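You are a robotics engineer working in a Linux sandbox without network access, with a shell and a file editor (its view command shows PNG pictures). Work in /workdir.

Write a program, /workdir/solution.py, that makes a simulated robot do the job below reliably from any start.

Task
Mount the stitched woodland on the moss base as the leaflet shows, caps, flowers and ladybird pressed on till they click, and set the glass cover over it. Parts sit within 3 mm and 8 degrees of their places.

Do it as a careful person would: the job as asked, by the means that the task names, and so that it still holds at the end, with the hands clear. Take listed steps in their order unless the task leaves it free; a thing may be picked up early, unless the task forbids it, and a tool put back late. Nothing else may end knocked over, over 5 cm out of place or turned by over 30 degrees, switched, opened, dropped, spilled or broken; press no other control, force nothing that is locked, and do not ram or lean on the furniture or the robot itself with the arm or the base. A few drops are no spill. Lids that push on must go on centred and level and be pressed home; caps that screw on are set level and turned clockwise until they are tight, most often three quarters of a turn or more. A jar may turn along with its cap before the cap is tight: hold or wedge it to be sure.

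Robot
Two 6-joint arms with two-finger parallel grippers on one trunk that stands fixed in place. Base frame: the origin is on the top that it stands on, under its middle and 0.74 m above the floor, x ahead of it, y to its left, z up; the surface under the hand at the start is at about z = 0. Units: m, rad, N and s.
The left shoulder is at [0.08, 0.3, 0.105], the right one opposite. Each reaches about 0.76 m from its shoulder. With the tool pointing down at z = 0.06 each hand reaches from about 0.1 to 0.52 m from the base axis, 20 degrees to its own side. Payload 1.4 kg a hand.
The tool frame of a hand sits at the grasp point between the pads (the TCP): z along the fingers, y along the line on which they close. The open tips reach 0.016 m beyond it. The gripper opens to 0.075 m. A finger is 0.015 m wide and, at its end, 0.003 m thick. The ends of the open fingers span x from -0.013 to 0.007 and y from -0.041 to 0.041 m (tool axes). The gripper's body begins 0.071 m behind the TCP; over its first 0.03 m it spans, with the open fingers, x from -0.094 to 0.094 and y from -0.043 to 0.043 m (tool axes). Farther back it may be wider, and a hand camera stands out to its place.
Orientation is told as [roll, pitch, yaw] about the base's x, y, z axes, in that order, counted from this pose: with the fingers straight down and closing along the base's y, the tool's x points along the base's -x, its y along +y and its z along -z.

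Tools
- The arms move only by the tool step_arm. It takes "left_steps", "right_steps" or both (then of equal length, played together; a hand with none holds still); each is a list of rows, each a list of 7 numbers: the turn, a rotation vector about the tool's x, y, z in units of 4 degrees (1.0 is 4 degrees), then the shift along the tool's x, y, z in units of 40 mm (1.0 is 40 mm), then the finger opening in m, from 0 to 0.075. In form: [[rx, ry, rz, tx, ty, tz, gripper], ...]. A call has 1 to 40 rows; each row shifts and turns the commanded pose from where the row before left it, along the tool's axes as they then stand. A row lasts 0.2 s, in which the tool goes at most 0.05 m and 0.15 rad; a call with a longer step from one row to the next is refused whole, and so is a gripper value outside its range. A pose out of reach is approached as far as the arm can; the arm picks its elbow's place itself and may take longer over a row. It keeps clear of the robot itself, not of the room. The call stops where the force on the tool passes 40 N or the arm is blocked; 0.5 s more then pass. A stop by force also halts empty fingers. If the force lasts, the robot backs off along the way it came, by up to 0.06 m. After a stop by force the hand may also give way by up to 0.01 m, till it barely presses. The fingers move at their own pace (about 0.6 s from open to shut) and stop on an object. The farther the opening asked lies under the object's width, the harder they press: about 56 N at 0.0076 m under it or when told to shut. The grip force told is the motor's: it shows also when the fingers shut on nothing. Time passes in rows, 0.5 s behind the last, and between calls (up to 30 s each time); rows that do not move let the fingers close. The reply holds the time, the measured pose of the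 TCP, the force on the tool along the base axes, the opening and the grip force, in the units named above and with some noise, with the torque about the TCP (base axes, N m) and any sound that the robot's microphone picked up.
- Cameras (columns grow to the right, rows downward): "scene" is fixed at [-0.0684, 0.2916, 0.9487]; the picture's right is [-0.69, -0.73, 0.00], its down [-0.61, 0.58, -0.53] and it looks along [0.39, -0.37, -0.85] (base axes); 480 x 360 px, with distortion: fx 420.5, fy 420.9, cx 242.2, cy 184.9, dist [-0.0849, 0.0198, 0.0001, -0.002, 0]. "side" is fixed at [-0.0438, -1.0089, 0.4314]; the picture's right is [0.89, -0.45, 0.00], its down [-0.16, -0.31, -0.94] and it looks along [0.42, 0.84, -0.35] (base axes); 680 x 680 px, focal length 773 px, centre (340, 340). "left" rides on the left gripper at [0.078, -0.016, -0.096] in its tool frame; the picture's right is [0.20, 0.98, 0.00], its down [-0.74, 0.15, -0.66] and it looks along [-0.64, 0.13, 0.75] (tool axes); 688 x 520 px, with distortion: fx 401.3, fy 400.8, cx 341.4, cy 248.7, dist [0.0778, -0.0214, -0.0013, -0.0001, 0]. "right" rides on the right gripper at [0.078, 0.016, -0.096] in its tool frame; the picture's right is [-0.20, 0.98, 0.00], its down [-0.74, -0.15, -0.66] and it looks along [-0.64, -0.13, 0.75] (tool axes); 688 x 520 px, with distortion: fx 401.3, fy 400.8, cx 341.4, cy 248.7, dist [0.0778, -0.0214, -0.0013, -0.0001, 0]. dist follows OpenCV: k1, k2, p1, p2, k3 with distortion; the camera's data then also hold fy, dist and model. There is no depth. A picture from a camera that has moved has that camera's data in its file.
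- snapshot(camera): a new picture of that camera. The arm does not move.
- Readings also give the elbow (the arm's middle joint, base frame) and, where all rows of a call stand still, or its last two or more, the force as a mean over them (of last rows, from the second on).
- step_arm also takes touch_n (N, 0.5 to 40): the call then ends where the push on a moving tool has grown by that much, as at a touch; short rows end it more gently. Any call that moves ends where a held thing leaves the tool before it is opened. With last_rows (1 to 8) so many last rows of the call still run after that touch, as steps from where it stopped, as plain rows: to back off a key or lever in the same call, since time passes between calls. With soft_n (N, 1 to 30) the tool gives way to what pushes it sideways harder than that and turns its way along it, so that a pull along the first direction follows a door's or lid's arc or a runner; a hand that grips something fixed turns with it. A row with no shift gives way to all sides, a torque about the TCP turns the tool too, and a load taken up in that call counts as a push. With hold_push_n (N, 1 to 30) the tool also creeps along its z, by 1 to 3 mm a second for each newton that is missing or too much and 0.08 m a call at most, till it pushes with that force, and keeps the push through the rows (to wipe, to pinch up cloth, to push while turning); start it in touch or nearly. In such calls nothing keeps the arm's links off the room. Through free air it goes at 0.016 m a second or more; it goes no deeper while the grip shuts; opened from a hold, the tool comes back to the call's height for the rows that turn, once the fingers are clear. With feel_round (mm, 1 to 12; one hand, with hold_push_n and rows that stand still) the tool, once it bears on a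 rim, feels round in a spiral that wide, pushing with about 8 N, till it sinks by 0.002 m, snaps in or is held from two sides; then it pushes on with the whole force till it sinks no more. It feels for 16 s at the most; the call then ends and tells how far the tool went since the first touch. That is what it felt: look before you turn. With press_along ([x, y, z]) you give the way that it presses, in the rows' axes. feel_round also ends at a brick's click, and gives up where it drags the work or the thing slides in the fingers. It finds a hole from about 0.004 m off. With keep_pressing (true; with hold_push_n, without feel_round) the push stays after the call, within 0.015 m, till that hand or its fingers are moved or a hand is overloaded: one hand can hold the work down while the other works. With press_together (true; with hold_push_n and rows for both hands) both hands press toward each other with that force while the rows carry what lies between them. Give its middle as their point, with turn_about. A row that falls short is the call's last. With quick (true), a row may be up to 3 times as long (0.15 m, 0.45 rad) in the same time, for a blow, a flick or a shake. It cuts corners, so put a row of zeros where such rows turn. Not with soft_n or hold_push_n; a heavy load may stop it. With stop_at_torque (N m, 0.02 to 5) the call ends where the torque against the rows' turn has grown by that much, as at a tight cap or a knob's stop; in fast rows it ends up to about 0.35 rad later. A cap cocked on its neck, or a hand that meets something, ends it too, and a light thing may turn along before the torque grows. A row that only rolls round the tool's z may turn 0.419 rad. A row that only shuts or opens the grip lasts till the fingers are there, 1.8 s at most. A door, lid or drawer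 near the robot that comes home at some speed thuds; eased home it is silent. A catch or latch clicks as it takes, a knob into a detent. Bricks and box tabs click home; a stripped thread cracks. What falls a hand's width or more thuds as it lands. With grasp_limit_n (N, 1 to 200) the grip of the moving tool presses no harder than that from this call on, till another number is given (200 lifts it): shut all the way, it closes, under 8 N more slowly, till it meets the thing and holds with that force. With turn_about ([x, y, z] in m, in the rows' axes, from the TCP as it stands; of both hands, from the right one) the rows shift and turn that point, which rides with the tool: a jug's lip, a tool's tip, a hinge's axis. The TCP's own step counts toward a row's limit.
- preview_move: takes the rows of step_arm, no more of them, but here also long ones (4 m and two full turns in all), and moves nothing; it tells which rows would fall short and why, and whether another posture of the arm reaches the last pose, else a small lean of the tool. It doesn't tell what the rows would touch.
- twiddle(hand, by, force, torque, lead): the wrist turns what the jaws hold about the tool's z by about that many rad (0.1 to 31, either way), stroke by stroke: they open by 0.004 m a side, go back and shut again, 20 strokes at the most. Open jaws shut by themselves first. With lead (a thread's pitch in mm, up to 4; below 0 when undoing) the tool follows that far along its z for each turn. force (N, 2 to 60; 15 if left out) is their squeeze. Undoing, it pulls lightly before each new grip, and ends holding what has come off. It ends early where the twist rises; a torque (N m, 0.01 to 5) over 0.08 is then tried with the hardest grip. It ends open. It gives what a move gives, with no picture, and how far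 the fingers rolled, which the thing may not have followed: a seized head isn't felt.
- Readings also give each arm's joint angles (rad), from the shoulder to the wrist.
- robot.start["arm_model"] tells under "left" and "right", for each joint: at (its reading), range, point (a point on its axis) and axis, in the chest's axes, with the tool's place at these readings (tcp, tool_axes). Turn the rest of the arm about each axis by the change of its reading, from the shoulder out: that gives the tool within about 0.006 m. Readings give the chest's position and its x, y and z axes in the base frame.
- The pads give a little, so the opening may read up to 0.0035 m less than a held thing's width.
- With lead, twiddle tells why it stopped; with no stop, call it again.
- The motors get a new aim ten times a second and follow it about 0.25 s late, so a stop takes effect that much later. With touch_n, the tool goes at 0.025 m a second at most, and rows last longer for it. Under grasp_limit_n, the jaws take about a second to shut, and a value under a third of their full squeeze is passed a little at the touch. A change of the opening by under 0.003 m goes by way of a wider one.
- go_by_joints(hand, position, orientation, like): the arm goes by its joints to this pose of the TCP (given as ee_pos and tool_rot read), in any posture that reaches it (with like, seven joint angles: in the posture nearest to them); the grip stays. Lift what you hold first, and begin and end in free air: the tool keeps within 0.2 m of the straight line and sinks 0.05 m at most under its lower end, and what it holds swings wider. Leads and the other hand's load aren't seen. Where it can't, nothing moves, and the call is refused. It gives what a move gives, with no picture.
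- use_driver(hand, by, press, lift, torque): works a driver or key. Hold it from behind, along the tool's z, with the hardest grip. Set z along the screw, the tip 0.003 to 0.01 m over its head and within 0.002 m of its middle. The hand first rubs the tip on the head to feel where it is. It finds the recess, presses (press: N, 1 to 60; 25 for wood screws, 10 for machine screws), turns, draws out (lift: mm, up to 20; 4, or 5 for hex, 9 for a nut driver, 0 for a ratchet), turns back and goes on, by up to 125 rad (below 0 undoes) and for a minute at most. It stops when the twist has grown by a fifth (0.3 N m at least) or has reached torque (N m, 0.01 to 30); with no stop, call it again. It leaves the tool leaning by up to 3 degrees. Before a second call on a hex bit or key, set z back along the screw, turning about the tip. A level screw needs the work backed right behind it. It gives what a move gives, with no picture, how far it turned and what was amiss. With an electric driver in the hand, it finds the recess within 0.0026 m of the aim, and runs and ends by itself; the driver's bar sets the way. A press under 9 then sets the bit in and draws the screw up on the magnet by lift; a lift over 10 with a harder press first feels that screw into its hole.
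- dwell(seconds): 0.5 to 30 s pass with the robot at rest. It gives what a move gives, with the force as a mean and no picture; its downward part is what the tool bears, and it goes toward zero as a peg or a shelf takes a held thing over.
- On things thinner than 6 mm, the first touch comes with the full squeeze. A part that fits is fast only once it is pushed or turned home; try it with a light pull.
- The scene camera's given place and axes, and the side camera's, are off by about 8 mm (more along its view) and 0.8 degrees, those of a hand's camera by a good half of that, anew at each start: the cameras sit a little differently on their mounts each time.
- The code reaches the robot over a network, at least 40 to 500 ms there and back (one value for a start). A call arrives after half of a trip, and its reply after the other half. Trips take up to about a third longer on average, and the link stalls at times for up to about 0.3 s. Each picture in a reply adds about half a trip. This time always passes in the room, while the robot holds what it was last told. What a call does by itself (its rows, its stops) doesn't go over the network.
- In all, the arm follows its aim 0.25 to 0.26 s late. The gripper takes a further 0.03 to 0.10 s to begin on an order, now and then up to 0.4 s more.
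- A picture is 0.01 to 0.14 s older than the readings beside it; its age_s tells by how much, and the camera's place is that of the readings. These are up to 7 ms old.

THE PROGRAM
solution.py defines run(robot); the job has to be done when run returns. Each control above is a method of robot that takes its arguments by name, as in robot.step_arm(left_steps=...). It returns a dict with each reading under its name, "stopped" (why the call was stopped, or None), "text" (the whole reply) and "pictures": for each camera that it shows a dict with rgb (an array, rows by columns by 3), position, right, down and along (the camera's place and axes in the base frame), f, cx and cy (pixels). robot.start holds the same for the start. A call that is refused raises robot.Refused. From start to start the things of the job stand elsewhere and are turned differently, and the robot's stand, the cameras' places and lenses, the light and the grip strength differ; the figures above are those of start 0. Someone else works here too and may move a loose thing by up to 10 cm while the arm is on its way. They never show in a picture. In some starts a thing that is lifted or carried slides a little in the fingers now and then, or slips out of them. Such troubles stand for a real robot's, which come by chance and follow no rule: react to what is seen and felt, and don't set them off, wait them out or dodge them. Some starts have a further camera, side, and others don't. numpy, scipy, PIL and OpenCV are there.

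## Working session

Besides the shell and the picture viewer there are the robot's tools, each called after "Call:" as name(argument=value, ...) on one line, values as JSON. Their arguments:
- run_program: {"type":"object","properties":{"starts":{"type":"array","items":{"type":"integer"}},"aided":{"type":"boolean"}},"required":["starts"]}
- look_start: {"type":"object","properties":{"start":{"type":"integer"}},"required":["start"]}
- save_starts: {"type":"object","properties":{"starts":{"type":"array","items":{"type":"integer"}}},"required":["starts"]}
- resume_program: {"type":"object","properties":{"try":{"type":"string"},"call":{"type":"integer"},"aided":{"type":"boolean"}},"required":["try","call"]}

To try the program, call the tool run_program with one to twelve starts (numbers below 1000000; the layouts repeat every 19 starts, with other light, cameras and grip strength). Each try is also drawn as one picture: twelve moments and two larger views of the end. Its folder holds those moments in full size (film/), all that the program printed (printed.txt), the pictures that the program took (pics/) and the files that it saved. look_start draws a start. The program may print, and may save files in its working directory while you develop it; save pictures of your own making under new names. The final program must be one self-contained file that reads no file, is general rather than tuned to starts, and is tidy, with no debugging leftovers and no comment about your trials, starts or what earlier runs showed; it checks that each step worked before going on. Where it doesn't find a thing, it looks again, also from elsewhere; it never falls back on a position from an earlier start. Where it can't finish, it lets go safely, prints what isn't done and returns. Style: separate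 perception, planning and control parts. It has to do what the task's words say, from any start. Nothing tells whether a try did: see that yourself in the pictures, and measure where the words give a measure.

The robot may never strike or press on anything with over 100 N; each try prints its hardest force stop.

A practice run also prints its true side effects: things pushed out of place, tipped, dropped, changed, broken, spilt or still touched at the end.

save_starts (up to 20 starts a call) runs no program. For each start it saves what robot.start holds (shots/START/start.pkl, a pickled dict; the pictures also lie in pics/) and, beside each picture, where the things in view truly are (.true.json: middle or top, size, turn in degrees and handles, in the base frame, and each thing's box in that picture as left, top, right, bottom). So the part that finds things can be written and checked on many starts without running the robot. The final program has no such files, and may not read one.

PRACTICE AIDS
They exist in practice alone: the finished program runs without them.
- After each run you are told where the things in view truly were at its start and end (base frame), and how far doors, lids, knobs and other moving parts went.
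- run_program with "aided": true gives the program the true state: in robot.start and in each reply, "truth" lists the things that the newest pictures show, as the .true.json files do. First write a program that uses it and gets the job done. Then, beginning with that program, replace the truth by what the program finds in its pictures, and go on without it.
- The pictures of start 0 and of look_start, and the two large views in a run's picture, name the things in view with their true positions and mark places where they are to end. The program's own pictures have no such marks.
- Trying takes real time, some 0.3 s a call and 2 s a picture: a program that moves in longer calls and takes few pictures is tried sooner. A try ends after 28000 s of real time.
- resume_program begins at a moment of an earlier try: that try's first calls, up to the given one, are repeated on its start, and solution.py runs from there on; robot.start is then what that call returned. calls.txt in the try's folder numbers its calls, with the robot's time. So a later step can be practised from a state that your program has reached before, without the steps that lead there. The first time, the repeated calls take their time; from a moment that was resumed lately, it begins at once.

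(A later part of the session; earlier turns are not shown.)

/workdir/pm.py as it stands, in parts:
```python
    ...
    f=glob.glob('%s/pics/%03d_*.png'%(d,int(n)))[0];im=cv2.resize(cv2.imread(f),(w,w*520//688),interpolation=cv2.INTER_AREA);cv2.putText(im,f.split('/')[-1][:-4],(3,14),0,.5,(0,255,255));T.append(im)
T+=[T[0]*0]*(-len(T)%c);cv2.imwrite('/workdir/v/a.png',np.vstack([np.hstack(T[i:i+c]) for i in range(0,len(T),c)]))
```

```bash
cd /workdir && cat src/70_arm.py
```

```text
# =============================================================================================
# Control: moving the arms
# =============================================================================================

ROW_UNITS = np.repeat([4 * DEG, 0.04], 3)
ROW_GRAIN = np.repeat([0.01 * DEG, 0.1 * MM], 3)     # the robot rounds each row to this


def step_between(a, b):
    """The turn and the shift, along its own axes, that take pose a to pose b."""
    step = inverse(a) @ b
    return np.r_[turn_vector(step), step[:3, 3]]


class Arm:
    """Moves one arm and keeps its Hand in the scene up to date.

    The joints are soft and have friction: each trails its aim by a dead band that grows with
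    its load, and presses in proportion to how far the aim lies beyond that.
    """

    STIFFNESS = np.array([80, 80, 80, 10, 10, 10])               # N m per rad
    DEAD_BAND = MM * np.array([5.2, 3.8, 4, 7.5, 9.5, 10])
    LOAD_BAND = MM * np.array([0, 1.9, 2.1, 7, 15, 0])           # per N m
    DROOP = MM * np.array([0, 0.3, 0.5, 1, 7, 0])                # per N m
    GEAR_PLAY = MM * np.array([2.3, 0.8, 0.5, 0.6, 0.8, 1.3])
    JERK = MM * np.array([3, 4, 4, 1.5, 1.5])                    # the least a joint moves surely

    def __init__(self, robot, hand):
        self.robot, self.hand, self.name, self.side = robot, hand, hand.name, hand.side
        self.motors, self.slack = self.read_motors(robot.start), np.zeros(6)
        self.fingers = float(np.clip(robot.start[f"{self.name}_width"], 0, FULL_OPENING))
        self.clicked, self.partner = False, None
        self.lose_aim()
        self.note(robot.start)

    def read_motors(self, reply):
        roll, pitch, yaw = reply[f"{self.name}_tool_rot"]
        return backward(self.side, shift(reply[f"{self.name}_ee_pos"])
                        @ turn_z(yaw) @ turn_y(pitch) @ turn_x(roll) @ TOOL_DOWN)

    def lose_aim(self):
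        self.aim, self.aim_known = self.motors, False

    def note(self, reply):
        before, self.motors = self.motors, self.read_motors(reply)
        moved = abs(self.motors - before)
        self.slack = np.clip(self.slack + np.sign(self.trail) * moved * (moved > 2.5 * MM),
                             -self.GEAR_PLAY, self.GEAR_PLAY)
        self.hand.q, self.hand.opening = self.motors - self.slack, reply[f"{self.name}_width"]
        self.clicked |= any(sound in str(reply.get("heard")) for sound in ("snap", "click"))

    @property
    def trail(self):
        return self.aim - self.motors

    def lengths(self, aims):
        """How far the tool goes from each aim to the next, counting its turn."""
        tools = forward(self.side, aims)
        steps = np.array(list(map(step_between, tools, tools[1:])))
        return np.maximum(norm(steps[:, :3], axis=1) / 3, norm(steps[:, 3:], axis=1))

    def send(self, aims):
        """Plays joint aims, one a row.  Raises Trouble if the robot stops or falls short."""
        aims = np.vstack([self.aim, np.clip(aims, JOINT_LOW, JOINT_HIGH)])
        aims = np.vstack([np.linspace(a, b, 2 + int(length / 0.045))[1:]
                          for a, b, length in zip(aims, aims[1:], self.lengths(aims))])
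        for first in range(0, len(aims), 40):
            command, rows = forward(self.side, self.aim), []
            for tool in forward(self.side, aims[first:first + 40]):
                step = np.rint(step_between(command, tool) / ROW_GRAIN) * ROW_GRAIN
                command = command @ shift(step[3:]) @ turn(step[:3])
                rows.append([*(step / ROW_UNITS).tolist(), self.fingers])
            try:
                reply = self.robot.step_arm(**{f"{self.name}_steps": rows})
            except self.robot.Refused as refusal:
                raise Trouble(str(refusal)) from refusal
            self.aim = backward(self.side, command)
            self.note(reply)
            if reply["stopped"] or f"{self.name} hand out of reach" in reply["text"]:
                self.lose_aim()
                if reply["stopped"]:
                    self.partner.note(reply)
                    self.partner.lose_aim()
                raise Trouble(reply["stopped"] or f"the {self.name} hand fell short of its aim")

    def fix_aim(self):
        """Gives the arm an absolute aim where it stands, as rows only ever change the aim."""
        q, side = np.clip(self.motors, JOINT_LOW + 0.02, JOINT_HIGH - 0.02), self.side
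        r = forward(side, q) @ TOOL_DOWN
        angles = [np.arctan2(r[2, 1], r[2, 2]), -np.arcsin(r[2, 0]), np.arctan2(r[1, 0], r[0, 0])]
        position, angles = r[:3, 3].round(3).tolist(), np.round(angles, 3).tolist()
        like = np.array([-side * q[0], q[1], 0, q[2], q[3], side * q[4] + np.pi / 2, -side * q[5]])
        with suppress(self.robot.Refused):
            reply = self.robot.go_by_joints(hand=self.name, position=position, orientation=angles,
                                            like=like.tolist())
            self.aim = self.read_motors({f"{self.name}_ee_pos": position,
                                         f"{self.name}_tool_rot": angles})
            self.aim_known = not reply["stopped"]
            self.note(reply)

    def strain(self, q, force):
        """How far the aim must lie beyond the joint angles for the pads to push with the force."""
        return force @ self.hand.kinematics.jacobian(q, PADS) / self.STIFFNESS

    def lead(self, q, way):
        """How far the aim must lead the joints at q for each to go its way, from -1 to 1."""
        burden = self.strain(q, -Z * self.hand.load.shape.weight) if self.hand.load else 0
        torques = gravity_torques(q)
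        band = self.DEAD_BAND + self.LOAD_BAND * abs(torques + burden * self.STIFFNESS)
        return way * band - self.DROOP * torques - burden

    def ramp(self, start, end, pace):
        """Joint aims from start to end, eased, no row being longer than the pace (m)."""
        count = 2 + int(12 * self.lengths(np.linspace(start, end, 13)).max() / pace)
        speeds = np.r_[1, [2] * (count - 2), 1, 0.3]
        return list(start + (end - start) * (np.cumsum(speeds) / speeds.sum())[:, None])

    def follow(self, corners):
        """Goes by way of the joint angles, and comes to rest at the last."""
        aims = [self.aim] + [b + self.lead(b, np.clip((b - a) / 0.01, -0.9, 0.9))
                             for a, b in zip([self.motors, *corners], corners)]
        pace = 0.04 if self.hand.load is None else 0.028
        self.send([aim for a, b in zip(aims, aims[1:]) for aim in self.ramp(a, b, pace)]
                  + 2 * aims[-1:])

    def glide(self, *tools, pace=6 * MM, force=0 * Z):
        """Moves the tool straight to each pose; at the last it may push with the force (N)."""
        poses = [self.hand.tool]
        for tool in tools:
            start = poses[-1]
            swing, way = np.split(step_between(start, tool), 2)
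            count = 2 + int(max(norm(way), norm(swing) / 6) / pace)
            poses += [start @ shift(way * share) @ turn(swing * share)
                      for share in np.linspace(0, 1, count + 1)[1:]]
        path = self.hand.kinematics.motors(np.array(poses))
        if np.isnan(path).any() or joint_room(path[-1]) < -0.06:
            raise Trouble(f"out of the {self.name} hand's reach")
        ways = np.clip(np.diff(path, axis=0) * count / (2 * MM), -1, 1)
        aims = [self.motors + self.lead(self.motors, 0.8 * ways[0])]
        aims += [q + self.lead(q, way) + self.GEAR_PLAY * way for q, way in zip(path[1:], ways)]
        rising = np.linspace(0, 1, 2 + int(norm(force) / 5))[1:, None]
        self.send([*aims, *(aims[-1] + self.strain(path[-1], force) * rising)])
        if norm(apply(self.hand.tool - poses[-1], PADS)) > 0.025:
            self.follow(path[:1])
            raise Trouble(f"the {self.name} arm came against something")

    def trim(self, move, rows):
        """Moves some joints a little, while the others stay stuck by their friction."""
        way = np.sign(move)
        least, most = way * self.lead(self.motors, way * [[0.9], [1.6]])
        taut = way * np.clip(way * self.trail, least, most)
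        start = self.motors + np.where(way, taut, (self.trail + self.lead(self.motors, 0)) / 2)
        self.send([*np.linspace(start, start + move, rows), start + move])

    def settle(self, tool, point, tolerance, weights=np.eye(3)):
        """Trims the arm until a point that rides with the tool is where the pose puts it.

        The miss is weighted by the matrix.  Each try uses the few joints that promise the most.
        """
        for _ in range(6):
            miss = weights @ apply(tool - self.hand.tool, point)
            if norm(miss) < tolerance:
                return
            slopes, choices = weights @ self.hand.kinematics.jacobian(self.hand.q, point), []
            for used in itertools.product((0, 1), repeat=5):
                some = slopes[:, :5] * used
                move = np.linalg.solve(some.T @ some + 0.03 ** 2 * np.eye(5), some.T @ miss)
                left = np.r_[miss - some @ move, 0.03 * move, norm(some, axis=0) * self.JERK]
                choices.append((norm(left), np.r_[move, 0]))
            self.trim(min(choices[1:], key=lambda choice: choice[0])[1], 3)
            tolerance *= 1.1

    def dip_slope(self, point):
        """How a point that rides with the tool moves when the shoulder alone turns."""
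        return self.hand.kinematics.jacobian(self.hand.q, point)[:, 1]

    def dip(self, point, depth):
        """Lowers the point by the shoulder alone, which is the arm's most exact movement."""
        rows = 2 + int(abs(depth) / (2.5 * MM))
        self.trim(np.eye(6)[1] * depth / -self.dip_slope(point)[2], rows)

    def press(self, force, rounds):
        """Presses down with the force (N), while the wrist wiggles round so that nothing jams."""
        strain = self.strain(self.hand.q, -Z * force)
        way = np.clip(strain / (4 * MM), -1, 1) * [0, 1, 1, 0, 0, 0]
        goal = self.motors + strain + self.lead(self.motors, way)
        share = np.linspace(0, 1, 6 * rounds + 2)[1:, None]
        aims = self.aim + (goal - self.aim) * np.minimum(1.3 * share, 1)
        circle = np.sin(2 * np.pi * rounds * share + [np.pi / 2, 0]) * [0.045, 0.037]
        aims[:, 3:5] += circle * np.minimum(2 * np.sin(np.pi * share), 1)
        with suppress(Trouble):                      # a stop by force only ends the pressing
            self.send(aims)

    def relax(self):
        """Takes the tension out of the arm, so that it stays put when it lets go."""
        with suppress(Trouble):                      # a stop by force does so too
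            self.send(np.linspace(self.aim, self.motors, 4)[1:])

    def set_fingers(self, opening):
        opening = float(np.clip(opening, 0, FULL_OPENING))
        if opening != self.fingers:
            self.fingers = opening
            self.send([self.aim])

    def look(self):
        picture = self.robot.snapshot(camera=self.name)["pictures"][self.name]
        view = View(self.name, picture, self.hand.opening, self.hand.balance)
        self.motors = view.q
        self.hand.q = view.q = view.q - self.slack
        view.pose = self.hand.tool @ self.hand.kinematics.mount
        return view


class Arms:
    """Both arms, which make way for each other."""

    def __init__(self, robot, scene, rng):
        self.scene, self.rng = scene, rng
        self.of = {hand: Arm(robot, hand) for hand in scene.hands.values()}
        for arm in self:
            arm.partner = self.of[scene.other(arm.hand)]

    def __iter__(self):
        return iter(self.of.values())

    def travel(self, arm, goal):
        """Goes to the joint angles by a free way."""
        if not joint_room(goal) > 0:
            raise Trouble(f"out of the {arm.name} hand's reach")
        space = Space(self.scene, arm.hand)
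        if not arm.aim_known and space.clearance(arm.hand.q[None])[0] > 5 * MM:
            arm.fix_aim()
        arm.follow(plan_path(space, goal, self.rng))

    def park(self, arm, posture=PARKED):
        self.travel(arm, mirrored(arm.side, posture))

    def ready_fingers(self, arm, opening):
        """Sets the opening of an empty hand, after parking it if they might touch something."""
        balls = np.vstack([hand_balls(arm.side, width)[:2 * len(FINGER_BALLS)]
                           for width in np.linspace(arm.fingers, opening, 8)])
        if Space(self.scene, arm.hand).gaps(placed(arm.hand.tool, balls)).min() < 4 * MM:
            self.park(arm)
        arm.set_fingers(opening)

    def withdraw(self):
        for arm in self:
            with suppress(Trouble):
                self.park(arm)

    def go(self, arm, goal):
        """Travels, first sending the other arm aside if it is in the way."""
        other, balls = arm.partner, arm.hand.balls(goal)
        for gap, posture in ((0.1, PARKED), (0.05, ASIDE)):
            if not ball_gaps(balls, other.hand.balls(other.hand.q)).min() < gap:
                with suppress(NoWay):
                    return self.travel(arm, goal)
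            self.park(other, posture)
        return self.travel(arm, goal)

    def aim_camera(self, arm, targets, liking, distances, ignore=(), berth=0.03, squint=0.0):
        """Brings the camera to where it sees the target points; False if it cannot.

        It stays the berth away from the other arm.
        """
        space = Space(self.scene, arm.hand, berth=berth)
        postures = plan_looks(space, targets, liking, self.rng, distances, ignore, squint)
        for q in itertools.islice(postures, 3):
            with suppress(NoWay):
                self.travel(arm, q)
                return True
        return False
```

```bash
cd /workdir && for s in 89 90 91 92 93 94 95 96 97 98 99; do echo $s: $(ls runs/030_start$s/pics/*.png | xargs -n1 basename | sort -n | tail -14 | tr '\n' ' '); done; python3 -c "
import cv2;print(cv2.imread('runs/030_start89/film.png').shape, cv2.imread('runs/030_start89/film/11_1313s.png').shape)"
```

```text
89: 682_left.png 693_left.png 695_left.png 697_left.png 699_right.png 711_right.png 712_right.png 715_right.png 717_right.png 719_right.png 721_right.png 723_right.png 725_right.png 740_right.png
90: 680_right.png 682_right.png 684_right.png 694_left.png 695_left.png 697_left.png 699_left.png 702_left.png 704_left.png 714_left.png 716_left.png 718_left.png 730_left.png 732_right.png
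91: 862_right.png 866_left.png 868_left.png 871_left.png 873_right.png 882_left.png 883_left.png 885_left.png 887_left.png 889_left.png 891_left.png 893_left.png 905_left.png 907_right.png
92: 852_right.png 854_right.png 862_right.png 864_right.png 866_right.png 868_right.png 879_left.png 880_left.png 882_left.png 884_left.png 886_left.png 888_left.png 901_left.png 903_right.png
93: 676_right.png 678_right.png 685_right.png 687_right.png 690_right.png 692_right.png 701_left.png 702_left.png 704_left.png 706_left.png 708_left.png 710_left.png 721_left.png 723_right.png
94: 664_left.png 670_left.png 672_left.png 674_left.png 677_left.png 679_right.png 689_right.png 690_right.png 692_right.png 694_right.png 696_right.png 698_right.png 710_left.png 712_right.png
95: 711_right.png 713_right.png 722_right.png 725_right.png 727_right.png 729_right.png 738_left.png 739_left.png 741_left.png 743_left.png 745_left.png 747_left.png 763_left.png 765_right.png
96: 723_left.png 730_left.png 732_left.png 734_left.png 736_left.png 738_right.png 751_right.png 752_right.png 754_right.png 756_right.png 758_right.png 760_right.png 776_left.png 778_right.png
97: 714_right.png 716_right.png 725_right.png 727_right.png 729_right.png 731_right.png 740_left.png 741_left.png 743_left.png 745_left.png 747_left.png 749_left.png 761_left.png 763_right.png
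98: 686_right.png 688_left.png 690_right.png 692_right.png 703_left.png 704_left.png 706_left.png 708_left.png 710_left.png 712_left.png 714_left.png 716_left.png 732_left.png 734_right.png
99: 668_right.png 670_right.png 672_right.png 674_right.png 686_left.png 687_left.png 689_left.png 691_left.png 693_left.png 695_left.png 697_left.png 699_left.png 713_left.png 716_right.png
(1000, 1280, 3) (400, 640, 3)
```

View /workdir/runs/030_start89/film.png

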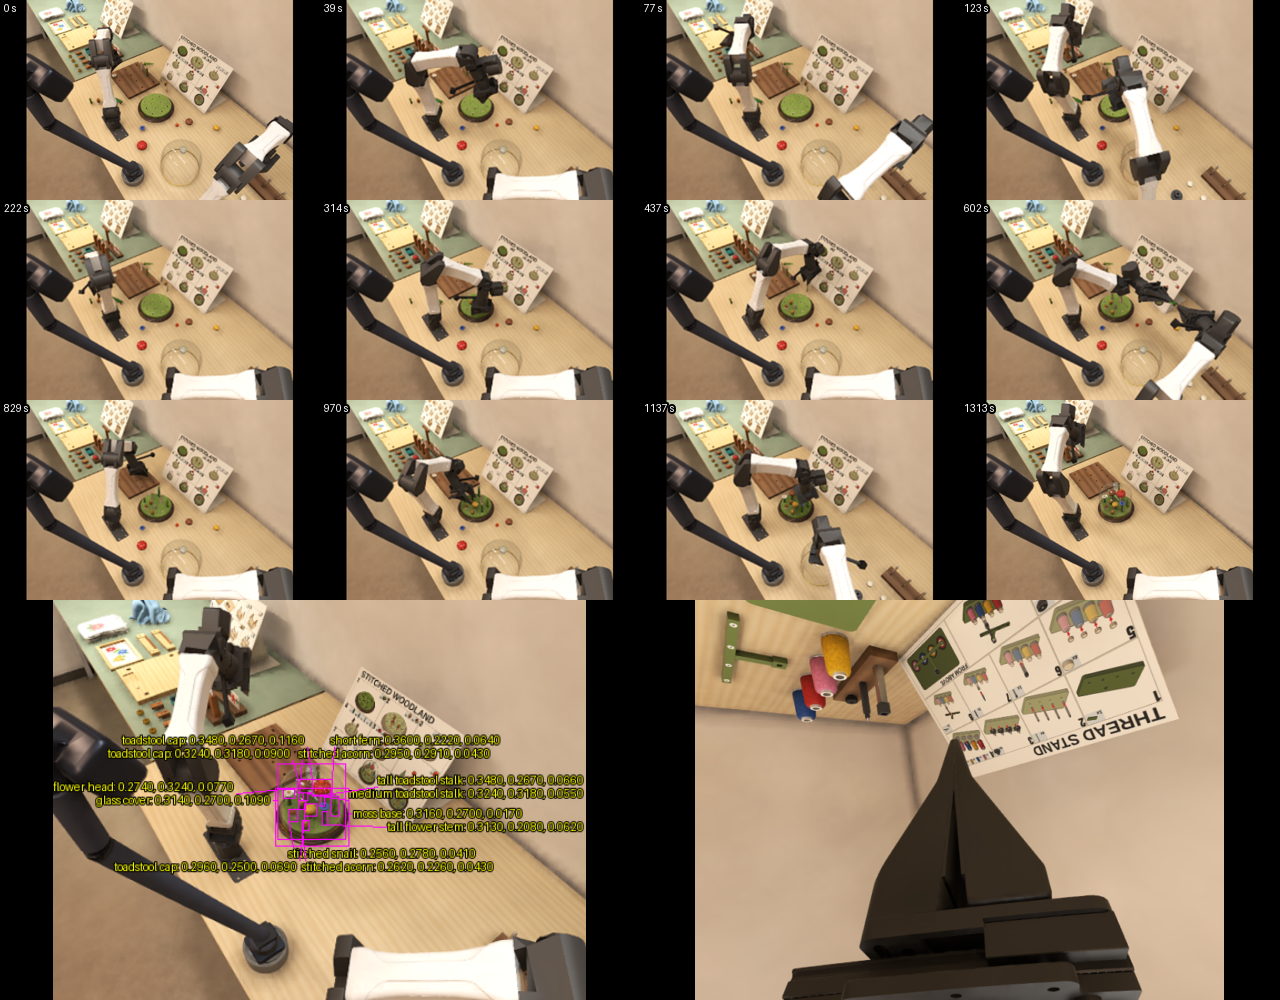

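```bash
cd /workdir && cat > endpics.py <<'E'
"""endpics.py RUN starts... : crops round the woodland in the last two pictures of each try"""
import sys,cv2,glob,numpy as np
run=sys.argv[1];T=[]
for s in sys.argv[2:]:
    fs=sorted(glob.glob('runs/%s_start%s/pics/*.png'%(run,s)),key=lambda f:int(f.split('/')[-1].split('_')[0]))[-2:]
    for f in fs:
        im=cv2.imread(f);h,w=im.shape[:2]
        c=im[h//2-140:h//2+140,w//2-140:w//2+140]
        c=cv2.resize(c,(420,420),interpolation=cv2.INTER_CUBIC);cv2.putText(c,s+' '+f.split('/')[-1][:-4],(3,14),0,.5,(0,255,255));T.append(c)
T+=[T[0]*0]*(-len(T)%4);cv2.imwrite('/workdir/v/a.png',np.vstack([np.hstack(T[i:i+4]) for i in range(0,len(T),4)]))
E
python3 endpics.py 030 89 90 92 93 94 && cp v/a.png v/b.png && python3 endpics.py 030 95 96 97 98 99
```

```text
(no output)
```

View /workdir/v/b.png

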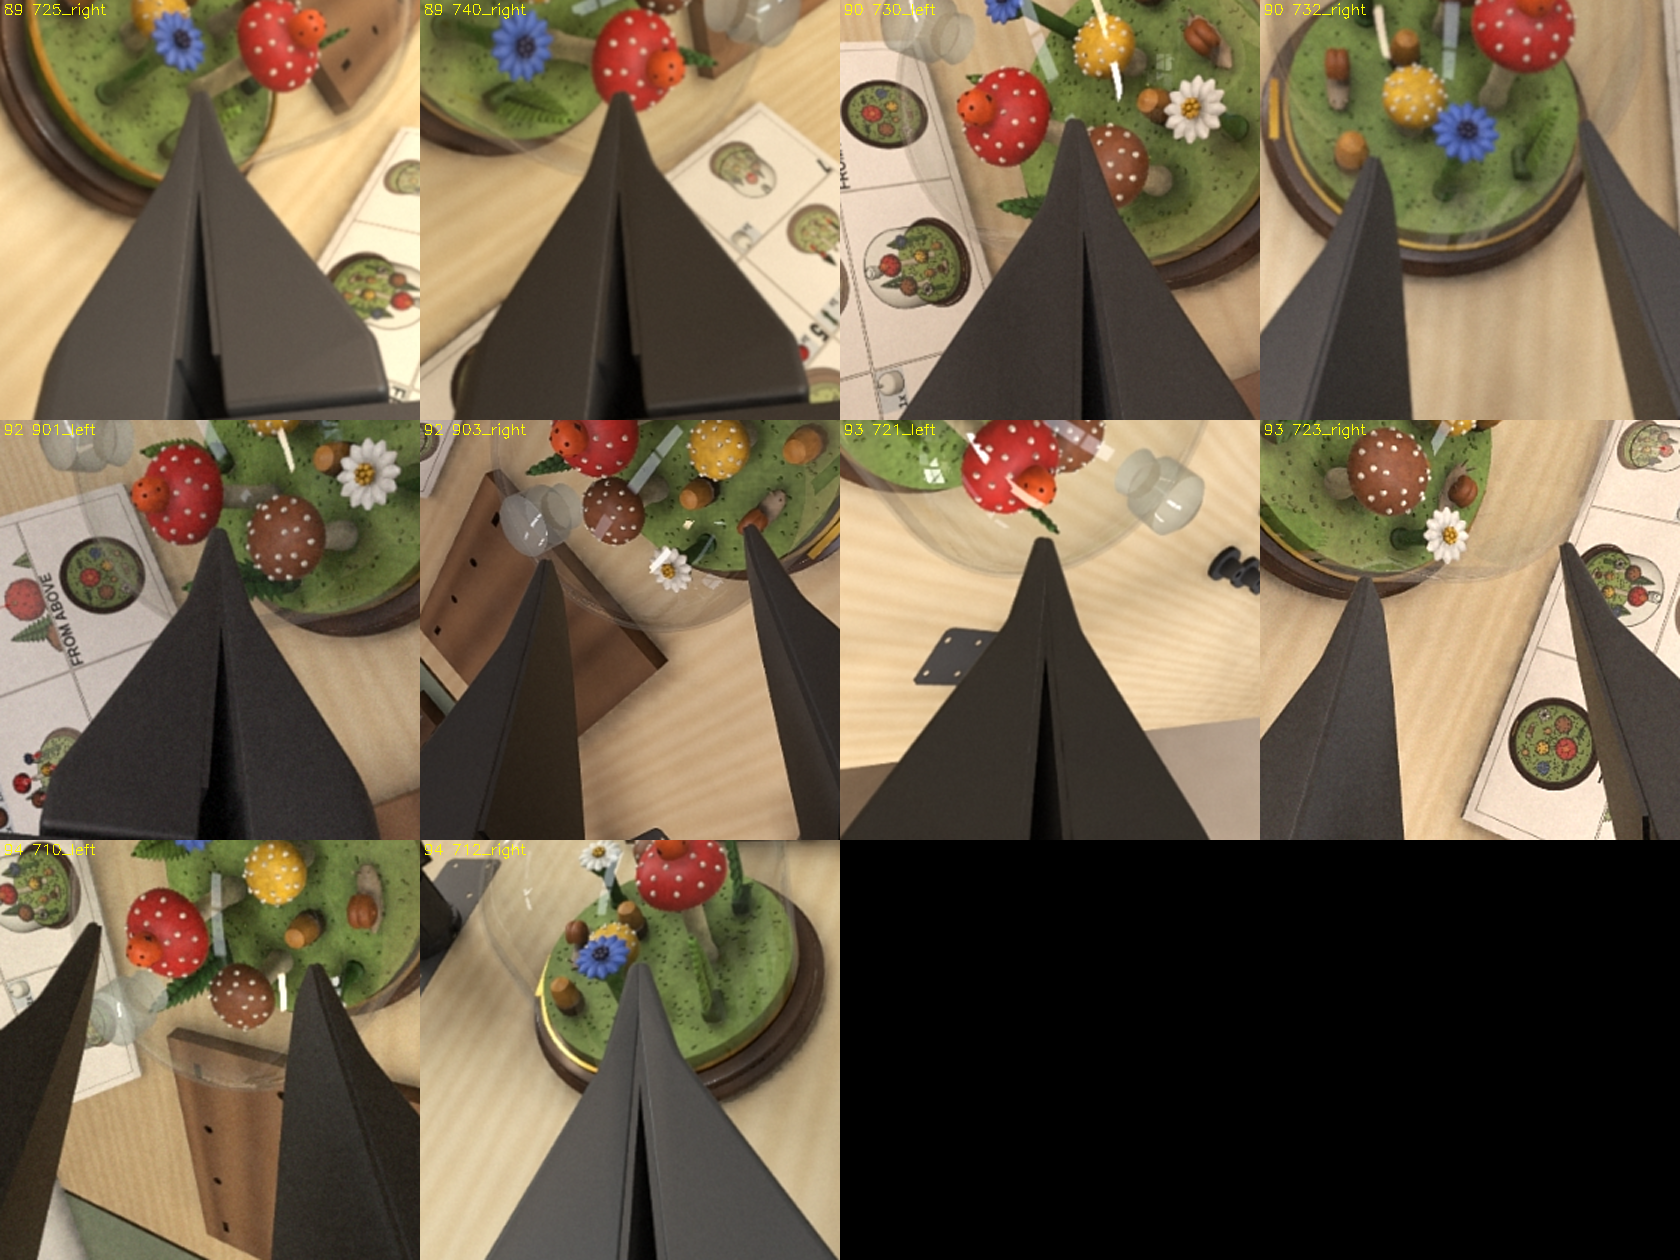

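View /workdir/v/a.png

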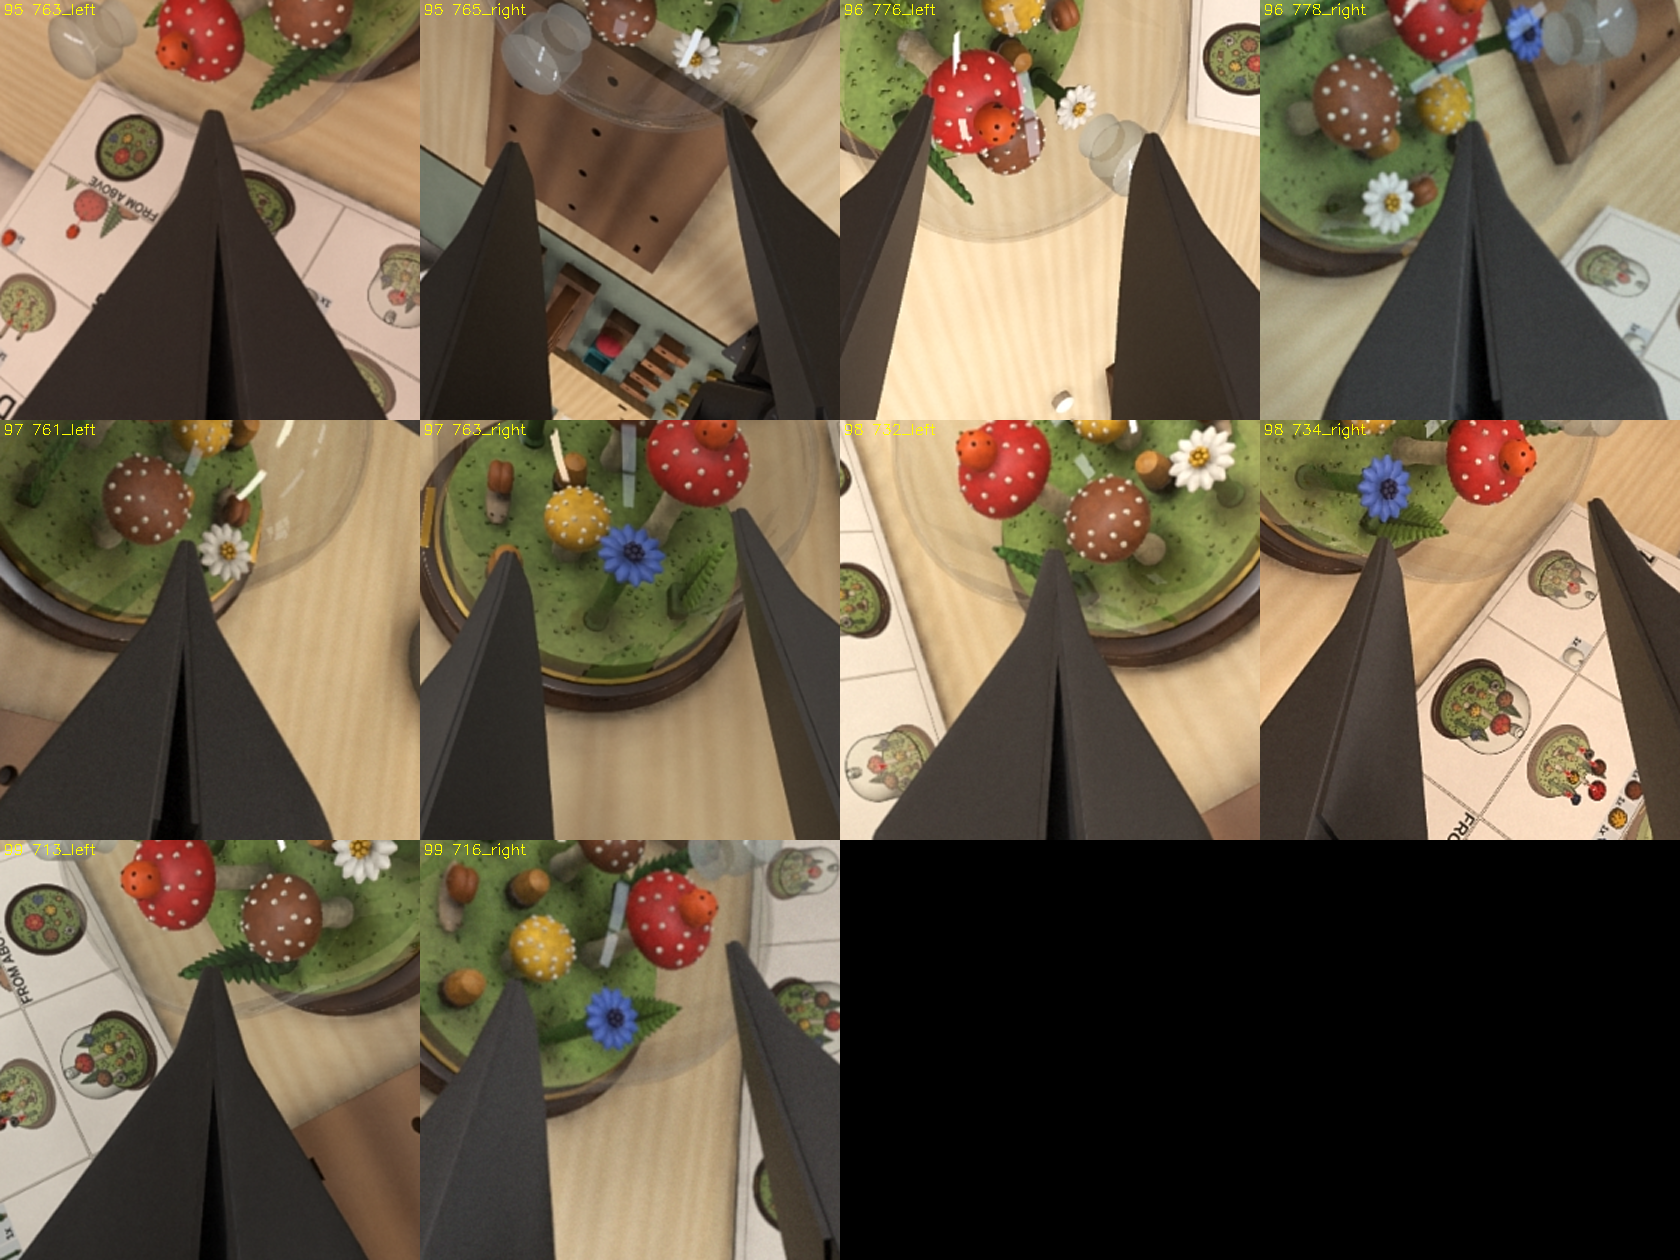

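```bash
cd /workdir && sed -i 's/c=im\[h\/\/2-140:h\/\/2+140,w\/\/2-140:w\/\/2+140\]/c=im[0:300,w\/\/2-170:w\/\/2+130]/' endpics.py && python3 endpics.py 030 92 93 95 91
```

```text
(no output)
```

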